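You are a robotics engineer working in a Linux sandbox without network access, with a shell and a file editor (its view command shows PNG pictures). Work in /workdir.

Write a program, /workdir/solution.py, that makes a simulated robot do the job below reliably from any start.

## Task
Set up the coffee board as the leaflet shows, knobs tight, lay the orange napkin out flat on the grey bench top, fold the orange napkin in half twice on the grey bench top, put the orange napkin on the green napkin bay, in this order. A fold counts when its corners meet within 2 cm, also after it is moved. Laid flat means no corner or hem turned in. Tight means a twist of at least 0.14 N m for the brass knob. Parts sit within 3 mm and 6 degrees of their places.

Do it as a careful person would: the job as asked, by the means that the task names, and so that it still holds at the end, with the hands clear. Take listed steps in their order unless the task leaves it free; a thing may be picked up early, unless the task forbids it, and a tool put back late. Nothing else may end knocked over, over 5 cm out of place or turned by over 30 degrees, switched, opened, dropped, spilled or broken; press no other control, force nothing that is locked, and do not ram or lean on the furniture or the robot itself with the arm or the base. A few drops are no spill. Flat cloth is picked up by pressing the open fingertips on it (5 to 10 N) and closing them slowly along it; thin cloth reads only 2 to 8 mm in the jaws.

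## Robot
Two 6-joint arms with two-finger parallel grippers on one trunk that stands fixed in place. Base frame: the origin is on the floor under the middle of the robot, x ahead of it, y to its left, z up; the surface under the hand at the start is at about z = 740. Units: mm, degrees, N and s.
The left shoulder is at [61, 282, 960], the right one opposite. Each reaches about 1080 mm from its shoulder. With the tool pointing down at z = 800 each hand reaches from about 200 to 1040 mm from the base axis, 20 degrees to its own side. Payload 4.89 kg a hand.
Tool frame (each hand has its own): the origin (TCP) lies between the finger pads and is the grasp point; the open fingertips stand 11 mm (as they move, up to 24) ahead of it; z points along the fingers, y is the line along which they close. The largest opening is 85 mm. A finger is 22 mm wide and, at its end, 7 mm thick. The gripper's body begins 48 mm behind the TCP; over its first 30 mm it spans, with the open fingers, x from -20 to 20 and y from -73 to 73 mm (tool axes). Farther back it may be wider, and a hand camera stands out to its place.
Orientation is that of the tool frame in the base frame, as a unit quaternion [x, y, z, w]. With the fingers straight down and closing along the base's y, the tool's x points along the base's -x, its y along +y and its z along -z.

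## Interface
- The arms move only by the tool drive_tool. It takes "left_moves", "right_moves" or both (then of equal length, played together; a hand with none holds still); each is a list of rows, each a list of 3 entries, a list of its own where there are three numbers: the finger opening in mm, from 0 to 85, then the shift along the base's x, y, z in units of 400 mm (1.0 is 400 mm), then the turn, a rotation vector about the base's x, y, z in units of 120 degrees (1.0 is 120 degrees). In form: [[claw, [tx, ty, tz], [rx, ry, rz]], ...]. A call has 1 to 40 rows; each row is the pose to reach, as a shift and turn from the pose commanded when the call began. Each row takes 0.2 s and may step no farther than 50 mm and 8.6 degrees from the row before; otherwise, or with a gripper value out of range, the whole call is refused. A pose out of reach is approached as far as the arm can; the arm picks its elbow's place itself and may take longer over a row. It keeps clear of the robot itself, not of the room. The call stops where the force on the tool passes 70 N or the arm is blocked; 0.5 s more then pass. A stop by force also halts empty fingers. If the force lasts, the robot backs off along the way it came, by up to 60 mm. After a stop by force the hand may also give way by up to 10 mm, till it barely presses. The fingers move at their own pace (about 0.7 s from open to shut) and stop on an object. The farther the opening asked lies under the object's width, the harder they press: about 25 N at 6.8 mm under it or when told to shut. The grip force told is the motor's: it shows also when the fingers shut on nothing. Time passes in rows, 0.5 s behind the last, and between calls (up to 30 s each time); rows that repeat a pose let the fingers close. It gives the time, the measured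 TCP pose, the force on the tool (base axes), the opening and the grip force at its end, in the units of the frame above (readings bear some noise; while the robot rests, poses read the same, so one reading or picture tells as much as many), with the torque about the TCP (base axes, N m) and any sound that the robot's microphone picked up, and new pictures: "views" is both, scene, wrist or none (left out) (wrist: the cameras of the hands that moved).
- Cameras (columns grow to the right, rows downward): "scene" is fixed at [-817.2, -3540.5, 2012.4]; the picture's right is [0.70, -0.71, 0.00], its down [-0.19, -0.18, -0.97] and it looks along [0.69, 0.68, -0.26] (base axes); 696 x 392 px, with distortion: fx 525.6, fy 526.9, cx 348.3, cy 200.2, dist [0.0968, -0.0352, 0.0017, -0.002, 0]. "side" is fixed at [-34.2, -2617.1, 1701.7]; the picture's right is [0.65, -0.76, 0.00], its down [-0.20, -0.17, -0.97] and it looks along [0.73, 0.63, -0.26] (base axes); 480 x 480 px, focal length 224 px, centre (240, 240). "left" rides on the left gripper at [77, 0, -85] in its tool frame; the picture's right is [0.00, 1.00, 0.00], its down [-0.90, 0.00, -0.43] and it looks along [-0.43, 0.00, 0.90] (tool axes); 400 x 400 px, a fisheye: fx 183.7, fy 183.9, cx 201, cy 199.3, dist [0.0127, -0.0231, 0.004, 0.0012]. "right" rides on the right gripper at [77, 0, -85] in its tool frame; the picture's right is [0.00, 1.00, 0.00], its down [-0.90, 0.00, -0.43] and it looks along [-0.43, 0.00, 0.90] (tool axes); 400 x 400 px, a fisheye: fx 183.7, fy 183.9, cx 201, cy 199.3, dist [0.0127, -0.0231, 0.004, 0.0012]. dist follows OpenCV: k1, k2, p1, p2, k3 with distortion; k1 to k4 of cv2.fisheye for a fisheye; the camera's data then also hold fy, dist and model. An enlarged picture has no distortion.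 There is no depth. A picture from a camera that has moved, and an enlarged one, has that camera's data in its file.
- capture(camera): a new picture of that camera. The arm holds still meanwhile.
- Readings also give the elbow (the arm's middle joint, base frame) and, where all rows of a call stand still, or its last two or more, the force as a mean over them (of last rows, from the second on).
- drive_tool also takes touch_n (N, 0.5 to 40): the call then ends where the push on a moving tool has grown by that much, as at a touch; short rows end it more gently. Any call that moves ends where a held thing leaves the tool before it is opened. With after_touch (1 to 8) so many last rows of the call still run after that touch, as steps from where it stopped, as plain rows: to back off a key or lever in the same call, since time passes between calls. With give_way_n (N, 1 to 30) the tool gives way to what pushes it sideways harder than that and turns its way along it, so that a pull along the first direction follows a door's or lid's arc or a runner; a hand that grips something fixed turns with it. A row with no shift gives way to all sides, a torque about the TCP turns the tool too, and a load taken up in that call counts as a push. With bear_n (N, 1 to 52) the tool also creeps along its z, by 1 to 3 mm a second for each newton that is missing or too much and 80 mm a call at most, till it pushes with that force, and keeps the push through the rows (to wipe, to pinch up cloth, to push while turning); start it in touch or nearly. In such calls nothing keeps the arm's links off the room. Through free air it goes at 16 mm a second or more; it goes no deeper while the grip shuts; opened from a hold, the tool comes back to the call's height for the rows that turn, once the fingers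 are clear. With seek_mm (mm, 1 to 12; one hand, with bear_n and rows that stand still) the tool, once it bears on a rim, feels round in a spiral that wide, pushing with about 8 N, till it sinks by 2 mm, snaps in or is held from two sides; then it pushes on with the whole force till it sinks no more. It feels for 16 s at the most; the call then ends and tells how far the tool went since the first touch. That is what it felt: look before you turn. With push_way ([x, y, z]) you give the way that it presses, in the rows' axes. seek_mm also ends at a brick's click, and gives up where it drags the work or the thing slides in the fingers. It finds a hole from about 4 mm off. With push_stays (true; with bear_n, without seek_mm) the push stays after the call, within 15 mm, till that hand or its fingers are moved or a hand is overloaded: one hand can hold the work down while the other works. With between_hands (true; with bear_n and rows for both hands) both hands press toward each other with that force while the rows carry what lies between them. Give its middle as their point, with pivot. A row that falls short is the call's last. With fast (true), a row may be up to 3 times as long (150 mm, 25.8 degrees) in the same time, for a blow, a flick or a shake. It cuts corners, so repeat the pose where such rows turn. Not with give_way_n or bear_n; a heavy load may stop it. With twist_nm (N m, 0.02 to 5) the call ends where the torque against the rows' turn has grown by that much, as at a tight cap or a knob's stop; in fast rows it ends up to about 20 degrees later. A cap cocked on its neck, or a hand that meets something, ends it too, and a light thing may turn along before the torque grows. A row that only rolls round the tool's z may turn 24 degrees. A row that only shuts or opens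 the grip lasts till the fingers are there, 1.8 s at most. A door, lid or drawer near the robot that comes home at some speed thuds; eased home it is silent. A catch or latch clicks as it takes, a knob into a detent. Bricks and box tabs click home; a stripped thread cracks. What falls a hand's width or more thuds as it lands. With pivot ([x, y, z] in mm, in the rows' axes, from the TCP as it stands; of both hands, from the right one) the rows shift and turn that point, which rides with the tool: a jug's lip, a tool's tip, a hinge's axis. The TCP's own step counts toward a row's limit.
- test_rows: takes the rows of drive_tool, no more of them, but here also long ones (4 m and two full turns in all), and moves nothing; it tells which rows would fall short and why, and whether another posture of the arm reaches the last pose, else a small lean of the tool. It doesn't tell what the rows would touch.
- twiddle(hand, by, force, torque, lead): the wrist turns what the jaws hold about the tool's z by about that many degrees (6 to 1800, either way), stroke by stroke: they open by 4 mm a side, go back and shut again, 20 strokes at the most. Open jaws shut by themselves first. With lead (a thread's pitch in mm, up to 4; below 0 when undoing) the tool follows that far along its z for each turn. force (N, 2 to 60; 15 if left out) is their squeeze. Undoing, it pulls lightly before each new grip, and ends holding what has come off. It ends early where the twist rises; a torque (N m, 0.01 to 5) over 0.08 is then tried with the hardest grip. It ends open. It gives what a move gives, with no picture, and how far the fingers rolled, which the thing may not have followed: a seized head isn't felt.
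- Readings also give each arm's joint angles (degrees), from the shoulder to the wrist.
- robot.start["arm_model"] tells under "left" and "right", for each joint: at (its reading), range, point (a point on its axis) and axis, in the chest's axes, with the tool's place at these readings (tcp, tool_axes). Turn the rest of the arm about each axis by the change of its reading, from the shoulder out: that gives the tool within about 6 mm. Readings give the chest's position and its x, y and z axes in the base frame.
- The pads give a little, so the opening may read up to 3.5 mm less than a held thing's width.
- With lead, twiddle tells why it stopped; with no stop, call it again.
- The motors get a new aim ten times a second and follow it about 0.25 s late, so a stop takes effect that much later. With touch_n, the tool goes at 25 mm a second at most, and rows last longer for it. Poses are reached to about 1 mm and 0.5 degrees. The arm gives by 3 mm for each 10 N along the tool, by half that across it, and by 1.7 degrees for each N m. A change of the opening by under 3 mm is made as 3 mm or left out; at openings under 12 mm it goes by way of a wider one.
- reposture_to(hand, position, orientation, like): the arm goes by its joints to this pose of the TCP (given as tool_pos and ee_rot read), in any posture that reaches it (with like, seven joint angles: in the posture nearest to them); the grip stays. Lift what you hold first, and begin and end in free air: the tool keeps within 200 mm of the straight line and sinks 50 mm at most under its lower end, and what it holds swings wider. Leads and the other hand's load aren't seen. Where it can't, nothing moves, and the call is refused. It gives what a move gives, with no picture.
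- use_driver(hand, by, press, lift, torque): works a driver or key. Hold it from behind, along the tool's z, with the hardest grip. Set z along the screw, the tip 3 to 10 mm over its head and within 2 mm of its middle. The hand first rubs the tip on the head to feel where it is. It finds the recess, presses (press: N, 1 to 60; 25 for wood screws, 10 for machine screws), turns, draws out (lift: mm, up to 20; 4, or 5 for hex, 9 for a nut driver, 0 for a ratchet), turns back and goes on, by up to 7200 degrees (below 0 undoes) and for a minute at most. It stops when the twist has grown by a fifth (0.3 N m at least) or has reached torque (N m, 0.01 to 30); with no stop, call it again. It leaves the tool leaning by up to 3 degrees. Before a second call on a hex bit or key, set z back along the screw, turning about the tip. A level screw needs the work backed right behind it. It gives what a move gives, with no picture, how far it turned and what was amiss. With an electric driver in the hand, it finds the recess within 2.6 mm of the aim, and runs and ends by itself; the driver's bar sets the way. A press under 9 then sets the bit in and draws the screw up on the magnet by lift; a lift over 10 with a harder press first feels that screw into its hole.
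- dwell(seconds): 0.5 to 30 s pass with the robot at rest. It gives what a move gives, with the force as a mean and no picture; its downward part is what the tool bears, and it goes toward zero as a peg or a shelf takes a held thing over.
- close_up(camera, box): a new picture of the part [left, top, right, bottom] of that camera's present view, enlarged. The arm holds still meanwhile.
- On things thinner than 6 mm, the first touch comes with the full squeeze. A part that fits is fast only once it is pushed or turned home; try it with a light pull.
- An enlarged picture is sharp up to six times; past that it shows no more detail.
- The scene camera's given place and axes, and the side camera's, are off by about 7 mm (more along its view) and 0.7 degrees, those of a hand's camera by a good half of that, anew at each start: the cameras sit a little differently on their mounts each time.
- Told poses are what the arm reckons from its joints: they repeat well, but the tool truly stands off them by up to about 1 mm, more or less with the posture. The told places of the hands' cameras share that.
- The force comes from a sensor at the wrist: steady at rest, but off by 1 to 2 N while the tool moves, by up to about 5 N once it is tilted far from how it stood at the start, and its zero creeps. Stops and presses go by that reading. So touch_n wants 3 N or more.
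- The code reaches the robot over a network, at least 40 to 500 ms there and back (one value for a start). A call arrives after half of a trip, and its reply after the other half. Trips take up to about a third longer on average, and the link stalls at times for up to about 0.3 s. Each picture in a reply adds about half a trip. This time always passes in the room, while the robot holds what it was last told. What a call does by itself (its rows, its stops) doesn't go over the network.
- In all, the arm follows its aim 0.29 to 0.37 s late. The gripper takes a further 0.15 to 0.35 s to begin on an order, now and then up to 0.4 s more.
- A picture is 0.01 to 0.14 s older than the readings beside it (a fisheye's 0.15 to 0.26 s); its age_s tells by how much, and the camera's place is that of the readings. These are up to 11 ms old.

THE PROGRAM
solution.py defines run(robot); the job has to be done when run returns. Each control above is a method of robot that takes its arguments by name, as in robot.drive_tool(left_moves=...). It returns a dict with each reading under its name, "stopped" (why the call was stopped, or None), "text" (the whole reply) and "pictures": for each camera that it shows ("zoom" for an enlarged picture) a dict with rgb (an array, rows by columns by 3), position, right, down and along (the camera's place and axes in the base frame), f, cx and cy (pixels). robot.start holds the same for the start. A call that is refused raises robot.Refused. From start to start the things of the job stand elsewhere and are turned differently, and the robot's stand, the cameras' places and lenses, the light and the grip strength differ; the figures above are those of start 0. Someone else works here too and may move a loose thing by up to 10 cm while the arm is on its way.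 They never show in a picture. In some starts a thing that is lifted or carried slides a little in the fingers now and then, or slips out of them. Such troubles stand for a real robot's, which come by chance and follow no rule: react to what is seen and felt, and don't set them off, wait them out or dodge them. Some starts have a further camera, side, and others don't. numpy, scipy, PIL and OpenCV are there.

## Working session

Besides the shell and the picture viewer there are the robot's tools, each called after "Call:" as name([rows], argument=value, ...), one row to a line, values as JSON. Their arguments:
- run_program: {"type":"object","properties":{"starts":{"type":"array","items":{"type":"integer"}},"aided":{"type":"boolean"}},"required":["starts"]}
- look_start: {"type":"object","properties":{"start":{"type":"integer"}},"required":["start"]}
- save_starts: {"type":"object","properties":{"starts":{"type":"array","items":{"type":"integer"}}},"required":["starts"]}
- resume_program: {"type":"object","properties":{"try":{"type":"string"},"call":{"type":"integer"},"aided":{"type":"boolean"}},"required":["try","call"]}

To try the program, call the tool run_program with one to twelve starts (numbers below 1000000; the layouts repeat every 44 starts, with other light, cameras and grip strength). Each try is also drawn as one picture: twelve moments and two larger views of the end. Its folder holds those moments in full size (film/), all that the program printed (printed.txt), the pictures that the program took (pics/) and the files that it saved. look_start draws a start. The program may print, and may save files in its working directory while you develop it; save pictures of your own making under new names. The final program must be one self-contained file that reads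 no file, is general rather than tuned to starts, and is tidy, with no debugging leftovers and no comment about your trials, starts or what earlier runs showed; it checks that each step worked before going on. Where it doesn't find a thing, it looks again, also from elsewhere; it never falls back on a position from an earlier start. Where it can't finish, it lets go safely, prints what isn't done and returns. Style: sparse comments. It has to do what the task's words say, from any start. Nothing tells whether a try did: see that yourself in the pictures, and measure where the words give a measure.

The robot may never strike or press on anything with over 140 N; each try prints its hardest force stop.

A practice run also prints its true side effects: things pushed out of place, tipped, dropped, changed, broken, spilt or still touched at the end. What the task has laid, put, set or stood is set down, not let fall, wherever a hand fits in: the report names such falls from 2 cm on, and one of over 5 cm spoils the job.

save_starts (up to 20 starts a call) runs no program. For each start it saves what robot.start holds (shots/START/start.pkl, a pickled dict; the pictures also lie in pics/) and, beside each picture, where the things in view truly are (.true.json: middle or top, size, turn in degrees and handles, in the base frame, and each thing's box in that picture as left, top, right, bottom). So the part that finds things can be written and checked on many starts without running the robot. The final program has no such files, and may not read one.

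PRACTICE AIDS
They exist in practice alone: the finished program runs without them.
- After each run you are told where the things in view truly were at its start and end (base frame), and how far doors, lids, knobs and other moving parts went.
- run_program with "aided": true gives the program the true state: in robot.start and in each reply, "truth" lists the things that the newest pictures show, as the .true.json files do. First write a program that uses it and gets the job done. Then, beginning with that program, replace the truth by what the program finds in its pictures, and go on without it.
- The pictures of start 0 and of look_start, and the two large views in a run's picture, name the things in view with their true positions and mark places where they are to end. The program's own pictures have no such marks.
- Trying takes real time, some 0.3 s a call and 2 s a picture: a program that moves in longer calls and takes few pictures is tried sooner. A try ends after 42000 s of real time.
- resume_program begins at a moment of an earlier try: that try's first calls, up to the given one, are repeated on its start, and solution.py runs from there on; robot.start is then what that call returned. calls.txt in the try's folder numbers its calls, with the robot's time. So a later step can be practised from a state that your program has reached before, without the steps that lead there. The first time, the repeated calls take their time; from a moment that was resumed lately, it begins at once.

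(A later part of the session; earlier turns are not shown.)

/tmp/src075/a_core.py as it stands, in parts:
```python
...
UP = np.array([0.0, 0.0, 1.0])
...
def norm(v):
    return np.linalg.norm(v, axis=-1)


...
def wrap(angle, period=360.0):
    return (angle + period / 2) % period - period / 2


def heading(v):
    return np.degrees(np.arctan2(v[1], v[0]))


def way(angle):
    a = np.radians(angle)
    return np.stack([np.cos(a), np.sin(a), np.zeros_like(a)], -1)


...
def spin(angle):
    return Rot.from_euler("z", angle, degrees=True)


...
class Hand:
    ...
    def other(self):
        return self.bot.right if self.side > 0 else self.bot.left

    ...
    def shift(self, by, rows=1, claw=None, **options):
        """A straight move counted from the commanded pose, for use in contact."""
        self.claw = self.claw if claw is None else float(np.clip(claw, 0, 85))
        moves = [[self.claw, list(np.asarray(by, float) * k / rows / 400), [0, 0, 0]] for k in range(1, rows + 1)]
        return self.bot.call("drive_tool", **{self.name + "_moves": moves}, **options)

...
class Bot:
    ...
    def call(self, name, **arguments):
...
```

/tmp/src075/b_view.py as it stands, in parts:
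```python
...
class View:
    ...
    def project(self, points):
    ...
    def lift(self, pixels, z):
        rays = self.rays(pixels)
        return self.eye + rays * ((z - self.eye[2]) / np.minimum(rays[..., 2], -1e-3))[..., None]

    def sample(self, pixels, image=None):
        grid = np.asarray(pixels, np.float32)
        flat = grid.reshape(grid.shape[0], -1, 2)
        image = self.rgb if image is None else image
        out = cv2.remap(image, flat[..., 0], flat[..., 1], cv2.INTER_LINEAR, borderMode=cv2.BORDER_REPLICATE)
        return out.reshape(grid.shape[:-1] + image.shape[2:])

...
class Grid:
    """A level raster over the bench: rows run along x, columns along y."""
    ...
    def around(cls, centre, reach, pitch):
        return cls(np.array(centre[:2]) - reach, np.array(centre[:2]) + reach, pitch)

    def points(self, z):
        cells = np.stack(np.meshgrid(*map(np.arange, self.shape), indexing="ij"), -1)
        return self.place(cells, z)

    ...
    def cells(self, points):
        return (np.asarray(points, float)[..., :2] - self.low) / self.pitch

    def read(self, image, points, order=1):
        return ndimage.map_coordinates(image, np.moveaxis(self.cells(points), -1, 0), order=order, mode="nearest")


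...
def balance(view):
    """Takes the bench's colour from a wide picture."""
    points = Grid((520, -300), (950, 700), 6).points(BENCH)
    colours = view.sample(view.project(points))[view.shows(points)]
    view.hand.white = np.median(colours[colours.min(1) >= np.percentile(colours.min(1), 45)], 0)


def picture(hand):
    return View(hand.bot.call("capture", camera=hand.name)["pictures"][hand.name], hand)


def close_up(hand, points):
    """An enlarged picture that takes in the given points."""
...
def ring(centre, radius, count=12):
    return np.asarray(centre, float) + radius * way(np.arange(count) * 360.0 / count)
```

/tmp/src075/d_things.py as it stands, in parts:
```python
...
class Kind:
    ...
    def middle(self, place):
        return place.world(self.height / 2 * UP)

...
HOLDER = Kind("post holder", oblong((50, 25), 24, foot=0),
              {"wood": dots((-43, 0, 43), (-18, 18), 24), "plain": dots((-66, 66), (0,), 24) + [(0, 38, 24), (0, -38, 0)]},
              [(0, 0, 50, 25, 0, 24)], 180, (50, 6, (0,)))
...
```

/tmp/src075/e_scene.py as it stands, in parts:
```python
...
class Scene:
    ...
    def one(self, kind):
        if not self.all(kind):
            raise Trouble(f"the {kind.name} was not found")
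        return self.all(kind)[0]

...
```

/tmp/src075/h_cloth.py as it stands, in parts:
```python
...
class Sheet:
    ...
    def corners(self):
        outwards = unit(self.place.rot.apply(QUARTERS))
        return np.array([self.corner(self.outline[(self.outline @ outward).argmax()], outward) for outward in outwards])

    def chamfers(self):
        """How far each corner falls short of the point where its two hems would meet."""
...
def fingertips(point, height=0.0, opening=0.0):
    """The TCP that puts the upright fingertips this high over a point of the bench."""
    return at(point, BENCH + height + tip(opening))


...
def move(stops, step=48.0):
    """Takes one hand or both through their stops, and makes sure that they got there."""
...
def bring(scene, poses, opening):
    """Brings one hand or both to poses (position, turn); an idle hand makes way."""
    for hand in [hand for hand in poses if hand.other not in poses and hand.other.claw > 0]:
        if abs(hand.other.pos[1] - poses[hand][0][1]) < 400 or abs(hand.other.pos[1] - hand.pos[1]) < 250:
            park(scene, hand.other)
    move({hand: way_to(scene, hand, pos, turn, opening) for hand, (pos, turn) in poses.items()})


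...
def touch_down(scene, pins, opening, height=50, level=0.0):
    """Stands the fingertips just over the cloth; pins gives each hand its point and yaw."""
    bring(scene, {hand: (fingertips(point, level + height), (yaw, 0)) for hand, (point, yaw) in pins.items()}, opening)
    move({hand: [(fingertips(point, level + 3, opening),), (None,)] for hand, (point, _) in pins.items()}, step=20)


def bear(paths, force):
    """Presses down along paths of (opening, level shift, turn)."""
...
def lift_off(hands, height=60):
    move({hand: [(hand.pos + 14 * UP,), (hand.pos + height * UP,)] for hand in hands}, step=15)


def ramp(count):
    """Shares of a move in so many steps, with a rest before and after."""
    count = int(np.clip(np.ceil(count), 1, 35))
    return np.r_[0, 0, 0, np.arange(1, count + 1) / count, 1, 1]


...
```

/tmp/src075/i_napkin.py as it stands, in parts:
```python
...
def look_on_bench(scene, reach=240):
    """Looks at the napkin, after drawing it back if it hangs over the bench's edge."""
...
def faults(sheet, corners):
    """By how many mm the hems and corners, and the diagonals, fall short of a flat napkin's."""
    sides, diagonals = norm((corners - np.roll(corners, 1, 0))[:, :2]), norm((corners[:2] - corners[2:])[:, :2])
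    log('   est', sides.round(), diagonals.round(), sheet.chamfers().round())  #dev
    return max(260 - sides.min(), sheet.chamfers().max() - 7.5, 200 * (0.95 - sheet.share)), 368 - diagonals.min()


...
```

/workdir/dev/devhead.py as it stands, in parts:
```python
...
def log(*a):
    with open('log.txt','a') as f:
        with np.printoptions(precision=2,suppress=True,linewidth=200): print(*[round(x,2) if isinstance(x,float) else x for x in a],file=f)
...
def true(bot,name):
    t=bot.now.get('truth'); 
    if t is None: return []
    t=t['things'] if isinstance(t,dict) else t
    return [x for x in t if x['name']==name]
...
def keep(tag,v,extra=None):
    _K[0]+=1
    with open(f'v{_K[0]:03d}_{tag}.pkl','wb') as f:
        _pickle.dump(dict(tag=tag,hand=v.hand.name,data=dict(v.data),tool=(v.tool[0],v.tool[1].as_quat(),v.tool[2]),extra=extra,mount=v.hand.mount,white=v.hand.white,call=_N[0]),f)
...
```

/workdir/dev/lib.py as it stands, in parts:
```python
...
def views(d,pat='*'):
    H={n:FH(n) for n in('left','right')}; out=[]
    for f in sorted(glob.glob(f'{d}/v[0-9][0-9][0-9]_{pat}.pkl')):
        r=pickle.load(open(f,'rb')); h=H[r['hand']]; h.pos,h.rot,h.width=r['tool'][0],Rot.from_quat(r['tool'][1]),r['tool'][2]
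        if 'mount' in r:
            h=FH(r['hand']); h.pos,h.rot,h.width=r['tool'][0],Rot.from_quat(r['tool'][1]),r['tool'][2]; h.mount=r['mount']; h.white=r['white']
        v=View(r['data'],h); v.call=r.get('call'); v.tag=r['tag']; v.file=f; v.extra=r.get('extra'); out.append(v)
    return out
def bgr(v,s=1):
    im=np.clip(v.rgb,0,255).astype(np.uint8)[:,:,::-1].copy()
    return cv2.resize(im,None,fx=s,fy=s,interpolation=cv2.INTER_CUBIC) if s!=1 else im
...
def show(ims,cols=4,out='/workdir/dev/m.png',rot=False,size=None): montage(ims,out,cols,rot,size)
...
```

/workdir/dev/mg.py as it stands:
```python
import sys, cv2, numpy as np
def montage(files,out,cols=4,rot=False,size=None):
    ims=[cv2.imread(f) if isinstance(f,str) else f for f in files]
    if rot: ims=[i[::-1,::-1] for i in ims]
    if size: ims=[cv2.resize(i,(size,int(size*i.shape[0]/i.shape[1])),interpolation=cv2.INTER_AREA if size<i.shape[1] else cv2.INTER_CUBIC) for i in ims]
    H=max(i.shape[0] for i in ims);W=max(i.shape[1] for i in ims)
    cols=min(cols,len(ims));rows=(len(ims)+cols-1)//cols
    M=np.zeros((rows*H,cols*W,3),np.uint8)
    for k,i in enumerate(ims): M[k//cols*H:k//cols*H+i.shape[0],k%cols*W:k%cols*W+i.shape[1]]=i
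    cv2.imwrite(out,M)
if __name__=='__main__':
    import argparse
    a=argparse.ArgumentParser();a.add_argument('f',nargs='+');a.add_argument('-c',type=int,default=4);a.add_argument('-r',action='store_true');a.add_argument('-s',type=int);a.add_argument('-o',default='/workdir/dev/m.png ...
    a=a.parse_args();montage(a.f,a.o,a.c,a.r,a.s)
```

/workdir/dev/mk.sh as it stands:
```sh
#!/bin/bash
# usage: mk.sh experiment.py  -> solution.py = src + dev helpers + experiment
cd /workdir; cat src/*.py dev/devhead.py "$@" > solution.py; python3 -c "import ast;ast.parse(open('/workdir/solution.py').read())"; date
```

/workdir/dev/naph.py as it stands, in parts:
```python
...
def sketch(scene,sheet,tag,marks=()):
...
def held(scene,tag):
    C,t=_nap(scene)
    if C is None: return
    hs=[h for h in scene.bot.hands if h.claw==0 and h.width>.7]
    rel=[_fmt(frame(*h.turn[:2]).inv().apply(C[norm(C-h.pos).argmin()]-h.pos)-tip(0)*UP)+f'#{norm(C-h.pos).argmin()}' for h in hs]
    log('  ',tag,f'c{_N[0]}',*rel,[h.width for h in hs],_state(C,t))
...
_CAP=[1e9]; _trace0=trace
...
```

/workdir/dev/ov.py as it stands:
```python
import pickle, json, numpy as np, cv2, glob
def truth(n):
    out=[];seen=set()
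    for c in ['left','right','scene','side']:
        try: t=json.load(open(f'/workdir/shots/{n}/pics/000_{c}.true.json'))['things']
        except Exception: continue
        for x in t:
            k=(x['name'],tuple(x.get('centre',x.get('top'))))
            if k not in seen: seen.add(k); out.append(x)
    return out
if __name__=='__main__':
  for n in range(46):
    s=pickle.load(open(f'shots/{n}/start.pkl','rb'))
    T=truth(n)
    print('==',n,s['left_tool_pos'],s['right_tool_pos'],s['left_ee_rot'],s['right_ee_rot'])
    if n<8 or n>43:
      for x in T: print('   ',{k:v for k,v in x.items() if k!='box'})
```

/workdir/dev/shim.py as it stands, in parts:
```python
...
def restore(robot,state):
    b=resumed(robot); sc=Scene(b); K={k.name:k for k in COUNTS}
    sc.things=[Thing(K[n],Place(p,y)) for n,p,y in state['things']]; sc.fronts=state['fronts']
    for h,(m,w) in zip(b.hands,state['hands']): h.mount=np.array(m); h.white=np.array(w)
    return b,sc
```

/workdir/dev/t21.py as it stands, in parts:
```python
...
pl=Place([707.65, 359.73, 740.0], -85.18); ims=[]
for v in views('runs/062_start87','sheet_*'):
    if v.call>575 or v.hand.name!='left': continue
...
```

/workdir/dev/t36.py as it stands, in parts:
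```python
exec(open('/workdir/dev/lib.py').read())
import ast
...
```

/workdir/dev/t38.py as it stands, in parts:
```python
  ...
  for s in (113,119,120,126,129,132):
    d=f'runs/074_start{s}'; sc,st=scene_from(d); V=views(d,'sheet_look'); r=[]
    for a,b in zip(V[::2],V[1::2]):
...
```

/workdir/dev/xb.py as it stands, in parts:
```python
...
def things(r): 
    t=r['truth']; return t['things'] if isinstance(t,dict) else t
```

```bash
cd /workdir; grep -E "^s[0-9]+ .* look|^FLAT" runs/075_start113/log.txt | head -46 | sed -E 's/look sh ([0-9.]+) .* \| /\1 /' | cut -c1-90; cat dev/lib.py | head -40
```

```text
s1 t1034 c442 0.36 open 0.38 sides [61,209,133,186] diag 246 183 z [1,6,1,1]
s3 t1064 c454 0.43 open 0.44 sides [67,209,159,244] diag 273 207 z [1,1,1,1]
s5 t1080 c462 0.41 open 0.43 sides [54,203,166,253] diag 257 214 z [1,1,1,1]
s7 t1099 c471 0.40 open 0.42 sides [59,196,164,254] diag 255 214 z [1,1,1,1]
s9 t1141 c487 0.53 open 0.54 sides [225,227,127,120] diag 20 340 z [1,1,1,1]
s11 t1171 c499 0.67 open 0.67 sides [243,196,238,96] diag 173 339 z [1,1,1,1]
s13 t1201 c511 0.66 open 0.66 sides [247,219,234,75] diag 202 320 z [1,1,1,2]
s15 t1229 c523 0.84 open 0.83 sides [271,229,200,236] diag 360 295 z [1,1,1,1]
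s17 t1257 c535 0.85 open 0.84 sides [268,231,223,232] diag 346 328 z [1,1,1,1]
s18 t1270 c542 0.84 open 0.83 sides [262,240,238,227] diag 333 350 z [2,1,2,2]
s19 t1283 c549 0.85 open 0.83 sides [259,259,236,226] diag 340 352 z [1,1,1,2]
s20 t1300 c556 0.86 open 0.85 sides [264,260,236,230] diag 345 354 z [3,1,1,2]
s21 t1311 c563 0.86 open 0.85 sides [264,257,234,242] diag 353 352 z [1,1,1,2]
s22 t1337 c575 0.94 open 0.93 sides [269,269,242,245] diag 363 361 z [1,1,1,16]
s23 t1354 c582 0.96 open 0.95 sides [269,274,248,256] diag 388 351 z [1,1,1,17]
s24 t1380 c594 0.98 open 0.96 sides [272,274,250,258] diag 385 359 z [1,1,1,17]
s25 t1396 c601 0.94 open 0.92 sides [267,267,249,254] diag 366 367 z [1,1,1,13]
s26 t1422 c613 0.98 open 0.96 sides [269,269,253,257] diag 375 366 z [1,1,1,13]
s27 t1438 c620 0.98 open 0.97 sides [266,275,255,258] diag 387 357 z [1,1,1,13]
s28 t1465 c633 1.00 open 0.98 sides [269,276,256,257] diag 385 362 z [1,1,1,13]
s29 t1481 c640 0.98 open 0.96 sides [271,272,252,257] diag 376 368 z [1,1,1,7]
s30 t1508 c653 0.98 open 0.99 sides [272,277,251,254] diag 379 365 z [1,1,1,7]
s31 t1523 c660 0.99 open 0.97 sides [272,276,251,260] diag 389 359 z [1,1,1,9]
s33 t1552 c672 0.99 open 0.97 sides [271,277,253,256] diag 387 359 z [1,1,1,8]
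s34 t1564 c679 0.99 open 0.96 sides [273,276,255,259] diag 380 371 z [1,1,1,10]
s35 t1579 c686 0.99 open 0.98 sides [272,274,256,260] diag 380 371 z [1,1,1,8]
s36 t1606 c698 1.00 open 0.99 sides [271,272,257,261] diag 380 369 z [1,1,1,9]
s37 t1621 c705 1.00 open 0.98 sides [270,277,256,263] diag 388 365 z [1,1,1,9]
s38 t1647 c717 1.01 open 1.0 sides [270,277,258,262] diag 386 368 z [1,1,1,9]
s39 t1663 c724 1.00 open 0.99 sides [275,276,257,262] diag 384 372 z [1,1,1,9]
s40 t1689 c736 1.00 open 1.0 sides [275,277,257,260] diag 385 370 z [1,1,1,9]
s41 t1705 c743 1.00 open 0.99 sides [275,277,255,264] diag 390 366 z [1,1,1,9]
s42 t1731 c755 1.00 open 0.99 sides [276,277,254,263] diag 388 368 z [1,1,1,9]
s43 t1746 c762 1.01 open 1.0 sides [276,277,258,262] diag 387 371 z [1,1,1,8]
s44 t1773 c774 1.01 open 1.0 sides [274,274,257,264] diag 385 370 z [1,1,1,8]
s45 t1788 c781 1.00 open 0.98 sides [272,276,257,264] diag 391 364 z [1,1,1,8]
s46 t1814 c793 1.01 open 1.0 sides [273,277,259,262] diag 389 368 z [1,1,1,8]
s47 t1830 c800 1.00 open 0.99 sides [275,276,258,264] diag 384 374 z [1,1,1,11]
s49 t1858 c812 0.98 open 0.96 sides [259,272,256,264] diag 381 362 z [1,1,1,10]
s50 t1870 c819 1.00 open 0.97 sides [272,271,256,263] diag 380 371 z [1,1,1,11]
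s51 t1885 c826 1.00 open 0.97 sides [270,274,258,265] diag 389 364 z [1,1,1,11]
s52 t1912 c838 1.00 open 0.99 sides [274,273,256,264] diag 387 367 z [1,1,1,10]
s53 t1927 c845 0.99 open 0.98 sides [272,273,257,261] diag 380 371 z [1,1,1,9]
s54 t1953 c857 1.00 open 1.0 sides [271,271,259,263] diag 382 370 z [1,1,1,9]
FLAT 1953.9
s65 t2285 c998 0.21 open 0.22 SPREAD 28 xy 26 [[-12,-12,1],[0,4,1],[0,6,1],[10,2,10]][652,
import sys,glob,pickle,json,os
exec(''.join(open(f).read() for f in sorted(glob.glob('/workdir/src/*.py'))))
def trace(*a): pass
def keep(*a): pass
def versus(*a): return ''
def log(*a): print(*a)
np.set_printoptions(precision=2,suppress=True,linewidth=200)
class FH:
    def __init__(s,name): s.name=name; s.white=None; s.mount=np.zeros(6); s.side=1 if name=='left' else -1
def views(d,pat='*'):
    H={n:FH(n) for n in('left','right')}; out=[]
    for f in sorted(glob.glob(f'{d}/v[0-9][0-9][0-9]_{pat}.pkl')):
        r=pickle.load(open(f,'rb')); h=H[r['hand']]; h.pos,h.rot,h.width=r['tool'][0],Rot.from_quat(r['tool'][1]),r['tool'][2]
        if 'mount' in r:
            h=FH(r['hand']); h.pos,h.rot,h.width=r['tool'][0],Rot.from_quat(r['tool'][1]),r['tool'][2]; h.mount=r['mount']; h.white=r['white']
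        v=View(r['data'],h); v.call=r.get('call'); v.tag=r['tag']; v.file=f; v.extra=r.get('extra'); out.append(v)
    return out
def bgr(v,s=1):
    im=np.clip(v.rgb,0,255).astype(np.uint8)[:,:,::-1].copy()
    return cv2.resize(im,None,fx=s,fy=s,interpolation=cv2.INTER_CUBIC) if s!=1 else im
sys.path.insert(0,'/workdir/dev')
from mg import montage
def show(ims,cols=4,out='/workdir/dev/m.png',rot=False,size=None): montage(ims,out,cols,rot,size)
def draw(v,items,s=2,text=None):
    im=bgr(v,s)
    for model,place in items:
        pairs=place.world(outline(model,place,v)); 
        if not len(pairs): continue
        px=v.project(pairs[:,0]); _,_,w,near=match(v,pairs,0.6)
        for p,ok in zip(px,(w>.3)&near):
            cv2.circle(im,tuple(np.round(((p+.5)*s-.5)*8).astype(int)),int(9+2*s),(0,255,0) if ok else (255,0,255),-1,cv2.LINE_AA,3)
    if text: cv2.putText(im,text,(3,18),0,.55,(255,255,255),3); cv2.putText(im,text,(3,18),0,.55,(0,0,0),1)
    return im
def measure(build,g0,items,slack,reaches=(1.5,1,.7,.5,.5),mount=False,gs=2.0):
    """joint fit of shape parameters; items: list of [place, views]"""
    keys=list(g0); g=np.array([g0[k] for k in keys],float); free=np.flatnonzero(slack)
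    for reach in reaches:
        hands=list({id(v.hand):v.hand for _,vs in items for v in vs}.values()) if mount else []
        n=len(g)+len(items)*len(free)+6*len(hands)
        H=np.zeros((n,n)); b=np.zeros(n); rows=[]
```

```bash
cd /workdir; cat > dev/t40.py <<'E'
exec(open('/workdir/dev/lib.py').read())
ims=[]
for d,lo,hi,n in (('runs/075_start113',520,860,12),('runs/075_start125',1290,1580,6),('runs/062_start87',760,950,6)):
    V=[v for v in views(d,'sheet_look') if lo<v.call<hi]; P=list(zip(V[::2],V[1::2]))
    for a,b in [P[int(k)] for k in np.linspace(0,len(P)-1,n)]:
        C=a.extra; s=norm(C-np.roll(C,1,0)); k=(s+np.roll(s,-1)).argmin(); v=min((a,b),key=lambda v:norm(v.eye-C[k]))
        g=Grid.around(C[k],60,.5); im=v.sample(v.project(g.points(742)))[:240,:240][::-1,::-1,::-1].astype(np.uint8).copy()
        cv2.circle(im,tuple(int(x) for x in 239-g.cells(v.lift(v.project(C[k]),742))[::-1]),2,(255,0,0),-1); cv2.putText(im,f'{d[-3:]} c{v.call} z{C[k,2]-740:.0f}',(2,14),0,.5,(0,0,0)); ims.append(im)
show(ims,6)
E
python3 dev/t40.py
```

```text
(no output)
```

View /workdir/dev/m.png

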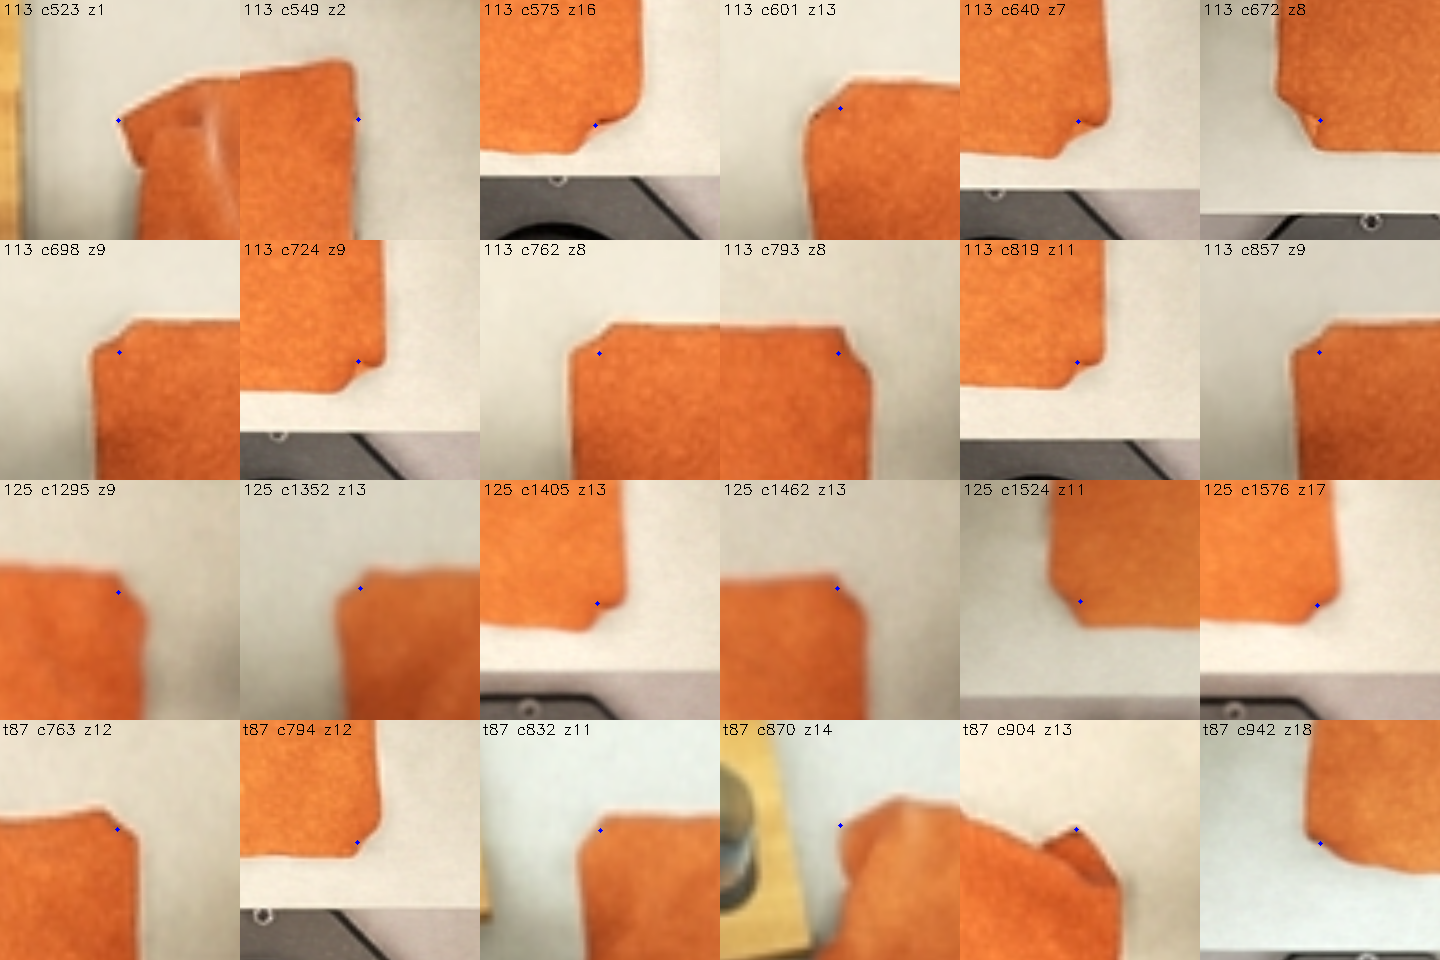

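```bash
cd /workdir; cat dev/st.py dev/n2.py; sed -n 1,20p dev/sn3.py; grep -n "def balance" -A14 src/b_view.py; grep -n "def close_up" -A22 src/b_view.py; awk '$1>=835 && $1<=850' runs/076_start142/calls.txt | tr '\n' ';'
```

```text
STATES={'055_start10': {'things': [('board', [755.0, 394.17, 740.0], -91.96), ('leaflet', [933.15, 118.6, 740.0], -82.59), ('filter', [799.47, 299.95, 876.0], -91.69), ('mug', [800.64, 300.33, 748.0], -91.63), ('glass', [691.82, 237.41, 748.0], -91.66), ('lid', [694.99, 365.07, 781.7], -91.68), ('milk pot', [693.73, 299.2, 748.0], -91.69), ('sugar pot', [695.23, 363.83, 748.0], -91.76), ('post holder', [938.77, -76.93, 740.0], 116.62), ('knob', [800.7, 357.96, 868.0], -91.68), ('knob', [798.13, 243.01, 868.0], -91.71), ('post', [797.84, 242.49, 748.0], -91.62), ('post', [801.41, 358.1, 748.0], -91.25), ('bridge', [799.65, 300.16, 858.0], -91.33), ('dripper', [799.43, 300.25, 856.5], -91.66)], 'fronts': [471.5], 'hands': [([0.576, -1.27, -5.011, -0.036, -0.191, 0.459], [220.857421875, 223.513671875, 201.64013671875]), ([-1.975, 1.152, -7.37, -0.133, -0.245, -0.072], [238.9453125, 227.17578125, 202.875])]}}
import traceback
def est(sh):
    E=sh.corners(); log('   est',_fmt(norm((E-np.roll(E,-1,0))[:,:2])),'diag',_fmt(norm(E[:2]-E[2:])),'chamfer',_fmt(sh.chamfers())); return E
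def run(robot):
    b,sc=restore(robot,STATES['055_start10']); sc.napkin=np.array([697,-3,740.]); _CAP[0]=b.now['time']+400
    try:
        def see(tag):
            sh=look_on_bench(sc); sketch(sc,sh,tag); return sh,est(sh)
        sh,E=see('look')
        slide(sc,sh,sh.middle,workplace(sc),-sh.place.yaw); sh,E=see('slid')
        for k in range(4):
            wipe_hem(sc,sh); sh,E=see('wiped')
            log('turned?',stretch(sc,sh,E,True)); sh,E=see('turned')
        stretch(sc,sh,E); sh,E=see('pulled')
    except Exception as e: log('TROUBLE',traceback.format_exc())
import traceback
def run(robot):
    b=resumed(robot); h=b.left; sc=Scene(b); sc.fronts=[421.]
    def note(tag):
        v=close_up(h,tool(h).world(ring(15*UP,32))); t=true(b,'orange napkin')
        log(tag,_N[0],h.pos,h.width,h.force,b.right.width,_fmt(t[0]['own_corners']) if t else None, t[0]['top_z'] if t else None)
        return t and t[0]['top_z']
    try:
        pin=b.right.pos-24*UP
        for turn,d in (((-90,45),[0,1,1]),((-150,0),[0,1,1]),((60,0),[0,1,1])):
            d=unit(d)
            h.go((pin+190*d+20*UP,None,30),(None,((turn[0]+h.turn[0])/2,0)),(None,turn),(None,),step=30)
            r=h.go((pin+340*d+20*UP,),(None,),(None,),step=10); log(r['stopped']); note('pulled %s'%(turn,))
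    except Exception as e: log('TROUBLE',traceback.format_exc())
131:def balance(view):
132-    """Takes the bench's colour from a wide picture."""
133-    points = Grid((520, -300), (950, 700), 6).points(BENCH)
134-    colours = view.sample(view.project(points))[view.shows(points)]
135-    view.hand.white = np.median(colours[colours.min(1) >= np.percentile(colours.min(1), 45)], 0)
136-
137-
138-def picture(hand):
139-    return View(hand.bot.call("capture", camera=hand.name)["pictures"][hand.name], hand)
140-
141-
142-def close_up(hand, points):
143-    """An enlarged picture that takes in the given points."""
144-    start = hand.bot.robot.start
145-    first = start["pictures"][hand.name]
142:def close_up(hand, points):
143-    """An enlarged picture that takes in the given points."""
144-    start = hand.bot.robot.start
145-    first = start["pictures"][hand.name]
146-    carry = hand.rot * Rot.from_quat(start[hand.name + "_ee_rot"]).inv()
147-    data = dict(first, position=hand.pos + carry.apply(first["position"] - np.array(start[hand.name + "_tool_pos"])),
148-                **{k: carry.apply(first[k]) for k in ("right", "down", "along")})
149-    wide = View(data, hand)
150-    pixels = wide.project(np.reshape(points, (-1, 3)))
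151-    centre, half = (pixels.min(0) + pixels.max(0)) / 2, max(np.ptp(pixels, axis=0).max() / 2 + 2, 16)
152-    box = np.clip(np.r_[centre - half, centre + half], 0, wide.rgb.shape[0]).round().astype(int)
153-    if min(box[2:] - box[:2]) < 12:
154-        raise Trouble("the place to look at is out of the camera's view")
155-    return View(hand.bot.call("close_up", camera=hand.name, box=box.tolist())["pictures"]["zoom"], hand)
156-
157-
158-def dots(xs, ys, z):
159-    return [(x, y, z) for x in xs for y in ys]
160-
161-
162-def ring(centre, radius, count=12):
163-    return np.asarray(centre, float) + radius * way(np.arange(count) * 360.0 / count)
164-
835 1938.5 s drive_tool;836 1940.3 s drive_tool;837 1942.9 s drive_tool;838 1943.1 s close_up;839 1943.4 s close_up;840 1947.6 s drive_tool;841 1950.4 s drive_tool;842 1952.0 s drive_tool;843 1956.2 s drive_tool;844 1957.9 s drive_tool;845 1960.1 s drive_tool;846 1961.7 s drive_tool;847 1965.3 s drive_tool;848 1967.0 s drive_tool;849 1971.3 s drive_tool;850 1971.5 s close_up;
```

```bash
cd /workdir; grep -n "def restore" -A12 dev/*.py | head -30; grep -n "def resumed" -A8 dev/*.py | head -12
```

```text
dev/shim.py:15:def restore(robot,state):
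dev/shim.py-16-    b=resumed(robot); sc=Scene(b); K={k.name:k for k in COUNTS}
dev/shim.py-17-    sc.things=[Thing(K[n],Place(p,y)) for n,p,y in state['things']]; sc.fronts=state['fronts']
dev/shim.py-18-    for h,(m,w) in zip(b.hands,state['hands']): h.mount=np.array(m); h.white=np.array(w)
dev/shim.py-19-    return b,sc
dev/shim.py:9:def resumed(robot):
dev/shim.py-10-    b=Bot(Shim(robot))
dev/shim.py-11-    for h in b.hands:
dev/shim.py-12-        h.claw=0.0 if h.width<9 else min(85.0,h.width); z=h.rot.apply(UP); h.turn[0]=heading(h.rot.apply([0,1,0]))-90
dev/shim.py-13-        h.turn[1]=round(np.degrees(np.arctan2(z@way(h.turn[0]),-z[2])))
dev/shim.py-14-    return b
dev/shim.py-15-def restore(robot,state):
dev/shim.py-16-    b=resumed(robot); sc=Scene(b); K={k.name:k for k in COUNTS}
dev/shim.py-17-    sc.things=[Thing(K[n],Place(p,y)) for n,p,y in state['things']]; sc.fronts=state['fronts']
```

```bash
cd /workdir; python3 - <<'E'
out={}
for k,d in (('113','runs/075_start113'),('142','runs/064_start98')):
    out[k]=eval([l for l in open(d+'/log.txt') if l.startswith('STATE')][0][6:])
open('dev/st3.py','w').write('STATES='+repr(out)+'\n')
E
cat > dev/n3.py <<'E'
import traceback
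def stroke(scene,sheet,corner,force,swing=0,inset=45):
    outward=way(heading(corner-sheet.middle)); hand=scene.bot.hands[int(outward[1]<0)]; along=spin(swing).apply(outward)
    yaw=wrap(heading(along)-90,180)
    touch_down(scene,{hand:(corner-inset*along,yaw),hand.other:(corner-260*outward,wrap(heading(outward),180))},16)
    hand.other.shift([0,0,0],5,bear_n=14,push_stays=True)
    bear({hand:[(16,s*(inset+35)*along,0) for s in ramp(14)]},force)
    log('  stroke',force,swing,hand.force,hand.other.force)
    lift_off(scene.bot.hands)
def run(robot):
    key='113' if robot.start['time']<1700 else '142'
    b,sc=restore(robot,STATES[key]); _CAP[0]=b.now['time']+260
    b.call('capture',camera='left'); sc.napkin=np.array(true(b,'orange napkin')[0]['own_corners']).mean(0)
    if key=='142':
        for h in b.hands: h.mount=np.zeros(6); balance(picture(h))
    try:
        def see(tag):
            sh=look_on_bench(sc); sketch(sc,sh,tag); E=sh.corners(); faults(sh,E); k=sh.chamfers().argmax()
            h=b.hands[int(E[k,1]<sh.middle[1])]; o=heading(E[k]-sh.middle)
            bring(sc,{h:(E[k]+35*way(o)+50*UP,(wrap(o-180),0))},85); keep('kink',close_up(h,ring(E[k],45)))
            return sh,E[k]
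        sh,c=see('look')
        for force,swing in ((2.5,0),(2.5,0),(5,0),(3,35),(3,-35)):
            stroke(sc,sh,c,force,swing); sh,c=see('look')
            if sh.chamfers().max()<5: break
    except Exception as e: log('TROUBLE',traceback.format_exc())
E
dev/mk.sh dev/naph.py dev/shim.py dev/st3.py dev/n3.py
```

```text
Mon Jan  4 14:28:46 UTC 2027
```

Call:
resume_program(try="075_start113", call=594, aided=true)

```text
start 113: the program ran to its end; ended at 1537 s after 79 calls; force stops 0; side effects: none; picture: runs/080_start113/film.png
truly, at the start (base frame, mm): coffee board middle [705.0, 390.0, 753.0], turned -90.0 degrees; stand bridge middle [731.0, -316.0, 745.0], turned -54.0 degrees; coffee dripper middle [495.0, 183.0, 771.0], turned -141.0 degrees; stand post middle [693.0, -42.0, 811.0], turned -116.0 degrees; stand post middle [669.0, -93.0, 811.0], turned -116.0 degrees; mesh filter middle [537.0, 492.0, 762.0], turned -106.0 degrees; enamel mug middle [643.0, 686.0, 770.0], turned 140.0 degrees; sugar pot middle [551.0, 736.0, 760.0], turned -76.0 degrees; milk pot middle [471.0, 51.0, 767.0], turned 143.0 degrees; small water glass middle [727.0, 105.0, 771.0], turned -21.0 degrees; sugar pot lid middle [507.0, 621.0, 752.0], turned -59.0 degrees; brass knob middle [980.0, -10.0, 748.0], turned -103.0 degrees; brass knob middle [598.0, -136.0, 748.0], turned -95.0 degrees; orange napkin middle [597.0, 5.0, 754.0], its own corners [[694.0, 94.0, 741.0], [690.0, 33.0, 746.0], [506.0, -65.0, 741.0], [510.0, 68.0, 741.0]], 38% lying open; grey bench top top [780.0, 200.0, 740.0], turned -90.0 degrees; green napkin bay top [705.0, 488.0, 748.0], turned -90.0 degrees
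truly, at the end (base frame, mm): coffee board middle [705.0, 389.0, 753.0], turned -90.0 degrees; stand bridge middle [753.0, 297.0, 863.0], turned -90.0 degrees; coffee dripper middle [753.0, 297.0, 887.0], turned -140.0 degrees; stand post middle [753.0, 354.0, 813.0], turned 179.0 degrees; stand post middle [753.0, 239.0, 813.0], turned -93.0 degrees; mesh filter middle [753.0, 297.0, 898.0], turned -113.0 degrees; enamel mug middle [742.0, 296.0, 778.0], turned -90.0 degrees; sugar pot middle [647.0, 358.0, 768.0], turned -120.0 degrees; milk pot middle [646.0, 293.0, 775.0], turned -156.0 degrees; small water glass middle [647.0, 230.0, 779.0], turned -6.0 degrees; sugar pot lid middle [647.0, 358.0, 793.0], turned -134.0 degrees; brass knob middle [753.0, 354.0, 876.0], turned -122.0 degrees; brass knob middle [753.0, 239.0, 876.0], turned -69.0 degrees; orange napkin middle [645.0, -301.0, 745.0], its own corners [[760.0, -147.0, 742.0], [675.0, -290.0, 741.0], [560.0, -456.0, 737.0], [548.0, -262.0, 759.0]], 40% lying open; grey bench top top [780.0, 200.0, 740.0], turned -90.0 degrees; green napkin bay top [705.0, 487.0, 748.0], turned -90.0 degrees
```

```bash
cd /workdir; cut -c1-200 runs/080_start113/log.txt
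```

```text
s1 t1384 c7 look sh 0.84 size [272,270] yaw -3 at [583,-36] sq [237,138] | open 0.96 sides [272,274,250,258] diag 385 359 z [1,1,1,17]
   est [242. 261. 264. 264.] [356. 373.] [8. 4. 7. 4.]
  stroke 2.5 0 [ 3.9 -3.5  1. ] [-3.8  3.4 14.2]
   clings left [0.   0.   0.11 0.   0.07 0.  ]
   clings right [0.63 0.11 0.   0.   0.26 0.15]
s2 t1427 c30 look sh 0.25 size [221,123] yaw 40 at [646,-303] sq [36,140] | open 0.36 sides [153,129,96,190] diag 262 110 z [14,1,1,16]
   est [ 38. 208.  63. 197.] [194. 223.] [ 9. 52.  2.  0.]
  stroke 2.5 0 [-1.5 -1.9  2.4] [-0.7  1.5  8.5]
s3 t1452 c41 look sh 0.37 size [319,159] yaw 44 at [652,-271] sq [13,130] | open 0.39 sides [174,155,119,235] diag 317 129 z [3,2,1,19]
   est [163. 237.  17. 325.] [235. 335.] [10. 27. 10. 12.]
  stroke 5 0 [-3.2 -2.9  6.1] [-0.7  2.7 15. ]
s4 t1475 c52 look sh 0.37 size [151,334] yaw -43 at [655,-262] sq [7,121] | open 0.39 sides [172,168,122,247] diag 332 130 z [3,1,1,19]
   est [326.   9. 336.  61.] [336. 327.] [ 9.  5. 12. -5.]
  stroke 3 35 [-0.9  3.9  3.3] [ 0.6  0.2 13.2]
s5 t1502 c63 look sh 0.38 size [152,360] yaw -17 at [631,-290] sq [28,164] | open 0.4 sides [164,196,187,242] diag 360 130 z [2,1,-2,20]
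   est [327.  48. 358.  31.] [334. 355.] [ 7. 15. 17. 23.]
  stroke 3 -35 [-0.5  1.8 -0.9] [-0.9  0.4 13.7]
s6 t1529 c74 look sh 0.39 size [150,358] yaw -24 at [623,-284] sq [30,165] | open 0.4 sides [166,202,196,242] diag 368 131 z [2,1,-3,19]
   est [332.  47. 359.  30.] [334. 361.] [ 4. 11.  9. -7.]
```

```bash
cd /workdir; sed -n 8,24p runs/080_start113/trace.txt | cut -c1-260; cat > dev/t41.py <<'E'
exec(open('/workdir/dev/lib.py').read())
d=sys.argv[1]
ims=[cv2.resize(bgr(v),(300,300)) for v in views(d,'kink')][:int(sys.argv[2]) if len(sys.argv)>2 else 9]+[cv2.resize(cv2.imread(f),(300,300)) for f in sorted(glob.glob(d+'/s*_*.png'))][:int(sys.argv[2]) if len(sys.argv)>2 else 9]
show(ims,4)
E
python3 dev/t41.py runs/080_start113 2
```

```text
8 t=1387.5 rt=6 drive_tool {} right [430.3, -470.4, 1009.5] w=85.2 F=[-0.4, 2.0, -1.4]  []
9 t=1390.2 rt=7 drive_tool {} left [436.7, 107.3, 804.3] w=84.8 F=[-0.4, 0.9, 0.2]  []
10 t=1390.2 rt=8 close_up {'camera': 'left', 'box': [151, 188, 247, 285]}  
11 t=1394.0 rt=10 drive_tool {} left [493.1, 49.9, 814.4] w=15.6 F=[0.1, 0.4, -0.5] right [641.2, -105.4, 814.8] w=15.9 F=[-1.0, 1.8, -1.3]  []
12 t=1395.5 rt=11 drive_tool {} left [492.9, 49.0, 768.0] w=15.6 F=[-0.6, 0.7, -0.5] right [642.1, -105.6, 768.1] w=15.9 F=[-1.2, 1.9, -0.6]  []
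13 t=1397.1 rt=14 drive_tool {'bear_n': 14, 'push_stays': True} right [642.8, -105.5, 765.4] w=16.4 F=[-3.3, 2.6, 14.4]  []
14 t=1401.6 rt=24 drive_tool {'bear_n': 2.5} left [438.3, 106.3, 765.5] w=17.6 F=[3.9, -3.5, 1.0]  []
15 t=1403.2 rt=29 drive_tool {} left [437.4, 106.6, 824.3] w=16.8 F=[2.1, -1.8, -1.0] right [641.4, -104.7, 818.7] w=15.9 F=[-3.3, 4.5, -1.6]  []
16 t=1406.0 rt=34 drive_tool {} left [589.8, 119.7, 1039.9] w=85.2 F=[-0.6, 0.2, -0.4] right [590.5, -181.4, 1040.0] w=85.2 F=[-0.5, 2.5, -1.8]  []
17 t=1406.0 rt=35 close_up {'camera': 'left', 'box': [49, 42, 246, 238]}  
18 t=1406.0 rt=35 close_up {'camera': 'right', 'box': [153, 37, 354, 238]}  
19 t=1410.7 rt=38 drive_tool {} left [589.5, 119.7, 1040.1] w=85.2 F=[-0.4, 0.9, -0.7]  []
20 t=1410.7 rt=38 capture {'camera': 'left'} left [589.5, 119.7, 1040.1] w=85.2 F=[-0.4, 0.9, -0.7]  ['taken']
21 t=1413.7 rt=40 drive_tool {} left [590.0, 119.7, 1040.3] w=85.2 F=[-0.1, 0.4, -0.3]  []
22 t=1413.7 rt=40 capture {'camera': 'left'} left [590.0, 119.7, 1040.3] w=85.2 F=[-0.1, 0.4, -0.3]  ['taken']
23 t=1416.6 rt=42 drive_tool {} left [589.8, 119.7, 1040.3] w=85.2 F=[-0.4, 0.8, -0.4]  []
24 t=1416.6 rt=42 capture {'camera': 'left'} left [589.8, 119.7, 1040.3] w=85.2 F=[-0.4, 0.8, -0.4]  ['taken']
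```

View /workdir/dev/m.png

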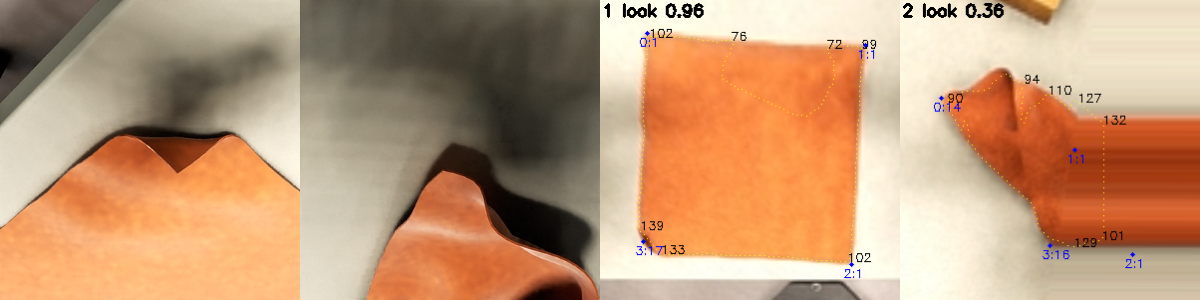

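```bash
cd /workdir; cat > dev/n3.py <<'E'
import traceback
def stroke(scene,sheet,corner,height,anchor,swing=0,inset=45):
    outward=way(heading(corner-sheet.middle)); hand=scene.bot.hands[int(outward[1]<0)]; along=spin(swing).apply(outward)
    yaw=wrap(heading(along)-90,180)
    pins={hand:(corner-inset*along,yaw)}
    if anchor: pins[hand.other]=(corner-260*outward,wrap(heading(outward),180))
    touch_down(scene,pins,16)
    if anchor: hand.other.shift([0,0,0],5,bear_n=anchor,push_stays=True)
    move({hand:[(fingertips(corner-inset*along,height,16),),(fingertips(corner+35*along,height,16),),(None,)]},step=5)
    log('  stroke',height,anchor,swing,hand.force,hand.other.force); held(scene,'swept')
    lift_off(list(pins))
def run(robot):
    key='113' if robot.start['time']<1700 else '142'
    b,sc=restore(robot,STATES[key]); _CAP[0]=b.now['time']+260; sc.things.remove(sc.one(HOLDER))
    b.call('capture',camera='left'); sc.napkin=np.array(true(b,'orange napkin')[0]['own_corners']).mean(0)
    if key=='142':
        for h in b.hands: h.mount=np.zeros(6); balance(picture(h))
    try:
        def see(tag):
            sh=look_on_bench(sc); sketch(sc,sh,tag); E=sh.corners(); faults(sh,E); k=sh.chamfers().argmax()
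            h=b.hands[int(E[k,1]<sh.middle[1])]; o=heading(E[k]-sh.middle)
            bring(sc,{h:(E[k]+35*way(o)+50*UP,(wrap(o-180),0))},85); keep('kink',close_up(h,ring(E[k],45)))
            return sh,E[k]
        sh,c=see('look')
        for a in ((4,0),(3.5,3),(2,3)):
            stroke(sc,sh,c,*a); sh,c=see('look')
            if sh.chamfers().max()<5.5 or sh.share<.7: break
    except Exception as e: log('TROUBLE',traceback.format_exc())
E
dev/mk.sh dev/naph.py dev/shim.py dev/st3.py dev/n3.py
```

```text
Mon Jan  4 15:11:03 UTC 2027
```

Call:
resume_program(try="075_start113", call=594, aided=true)

```text
start 113: the program ran to its end; ended at 1470 s after 49 calls; force stops 0; side effects: none; picture: runs/081_start113/film.png
truly, at the start (base frame, mm): coffee board middle [705.0, 390.0, 753.0], turned -90.0 degrees; stand bridge middle [731.0, -316.0, 745.0], turned -54.0 degrees; coffee dripper middle [495.0, 183.0, 771.0], turned -141.0 degrees; stand post middle [693.0, -42.0, 811.0], turned -116.0 degrees; stand post middle [669.0, -93.0, 811.0], turned -116.0 degrees; mesh filter middle [537.0, 492.0, 762.0], turned -106.0 degrees; enamel mug middle [643.0, 686.0, 770.0], turned 140.0 degrees; sugar pot middle [551.0, 736.0, 760.0], turned -76.0 degrees; milk pot middle [471.0, 51.0, 767.0], turned 143.0 degrees; small water glass middle [727.0, 105.0, 771.0], turned -21.0 degrees; sugar pot lid middle [507.0, 621.0, 752.0], turned -59.0 degrees; brass knob middle [980.0, -10.0, 748.0], turned -103.0 degrees; brass knob middle [598.0, -136.0, 748.0], turned -95.0 degrees; orange napkin middle [597.0, 5.0, 754.0], its own corners [[694.0, 94.0, 741.0], [690.0, 33.0, 746.0], [506.0, -65.0, 741.0], [510.0, 68.0, 741.0]], 38% lying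 open; grey bench top top [780.0, 200.0, 740.0], turned -90.0 degrees; green napkin bay top [705.0, 488.0, 748.0], turned -90.0 degrees
truly, at the end (base frame, mm): coffee board middle [705.0, 389.0, 753.0], turned -90.0 degrees; stand bridge middle [753.0, 297.0, 863.0], turned -90.0 degrees; coffee dripper middle [753.0, 297.0, 887.0], turned -140.0 degrees; stand post middle [753.0, 354.0, 813.0], turned 179.0 degrees; stand post middle [753.0, 239.0, 813.0], turned -93.0 degrees; mesh filter middle [753.0, 297.0, 898.0], turned -113.0 degrees; enamel mug middle [742.0, 296.0, 778.0], turned -90.0 degrees; sugar pot middle [647.0, 358.0, 768.0], turned -120.0 degrees; milk pot middle [646.0, 293.0, 775.0], turned -156.0 degrees; small water glass middle [647.0, 230.0, 779.0], turned -6.0 degrees; sugar pot lid middle [647.0, 358.0, 793.0], turned -134.0 degrees; brass knob middle [753.0, 354.0, 876.0], turned -122.0 degrees; orange napkin middle [617.0, -7.0, 742.0], its own corners [[758.0, 126.0, 741.0], [748.0, -148.0, 741.0], [475.0, -135.0, 741.0], [488.0, 130.0, 753.0]], 97% lying open; grey bench top top [780.0, 200.0, 740.0], turned -90.0 degrees; green napkin bay top [705.0, 487.0, 748.0], turned -90.0 degrees; post holder middle [825.0, -268.0, 752.0], turned -117.0 degrees
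```

```bash
cd /workdir; d=$(ls -d runs/*_start113 | tail -1); echo $d; cut -c1-200 $d/log.txt; python3 dev/t41.py $d 4
```

```text
runs/081_start113
s1 t1382 c4 look sh 0.97 size [275,272] yaw -3 at [582,-36] sq [239,137] | open 0.96 sides [272,274,250,258] diag 385 359 z [1,1,1,17]
   est [245. 260. 267. 268.] [359. 375.] [9. 3. 6. 8.]
  stroke 4 0 0 [ 0.4  0.  -0.3] [-0.8  3.  -1.6]
   swept c10 [] sides [272,274,273,274] diag 386 387 z [1,1,1,10]
s2 t1417 c22 look sh 0.99 size [275,272] yaw -2 at [618,-7] sq [256,109] | open 0.97 sides [274,273,263,268] diag 385 377 z [1,1,1,16]
   est [258. 264. 268. 268.] [371. 377.] [7. 4. 6. 4.]
  stroke 3.5 3 0 [-0.1  0.6 -0.3] [-1.2  1.7  2. ]
   swept c29 [] sides [274,273,265,269] diag 385 379 z [1,1,1,15]
s3 t1439 c33 look sh 0.99 size [275,271] yaw -2 at [618,-6] sq [259,108] | open 0.97 sides [274,273,265,269] diag 385 379 z [1,1,1,15]
   est [260. 263. 267. 269.] [374. 375.] [6. 3. 4. 5.]
  stroke 2 3 0 [-0.4  0.6  0. ] [-1.5  2.3  2.3]
   swept c40 [] sides [274,273,266,270] diag 385 381 z [1,1,1,13]
s4 t1460 c44 look sh 0.99 size [275,270] yaw -2 at [618,-6] sq [260,103] | open 0.97 sides [274,273,266,270] diag 385 381 z [1,1,1,13]
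   est [261. 264. 267. 267.] [374. 375.] [5. 4. 5. 5.]
```

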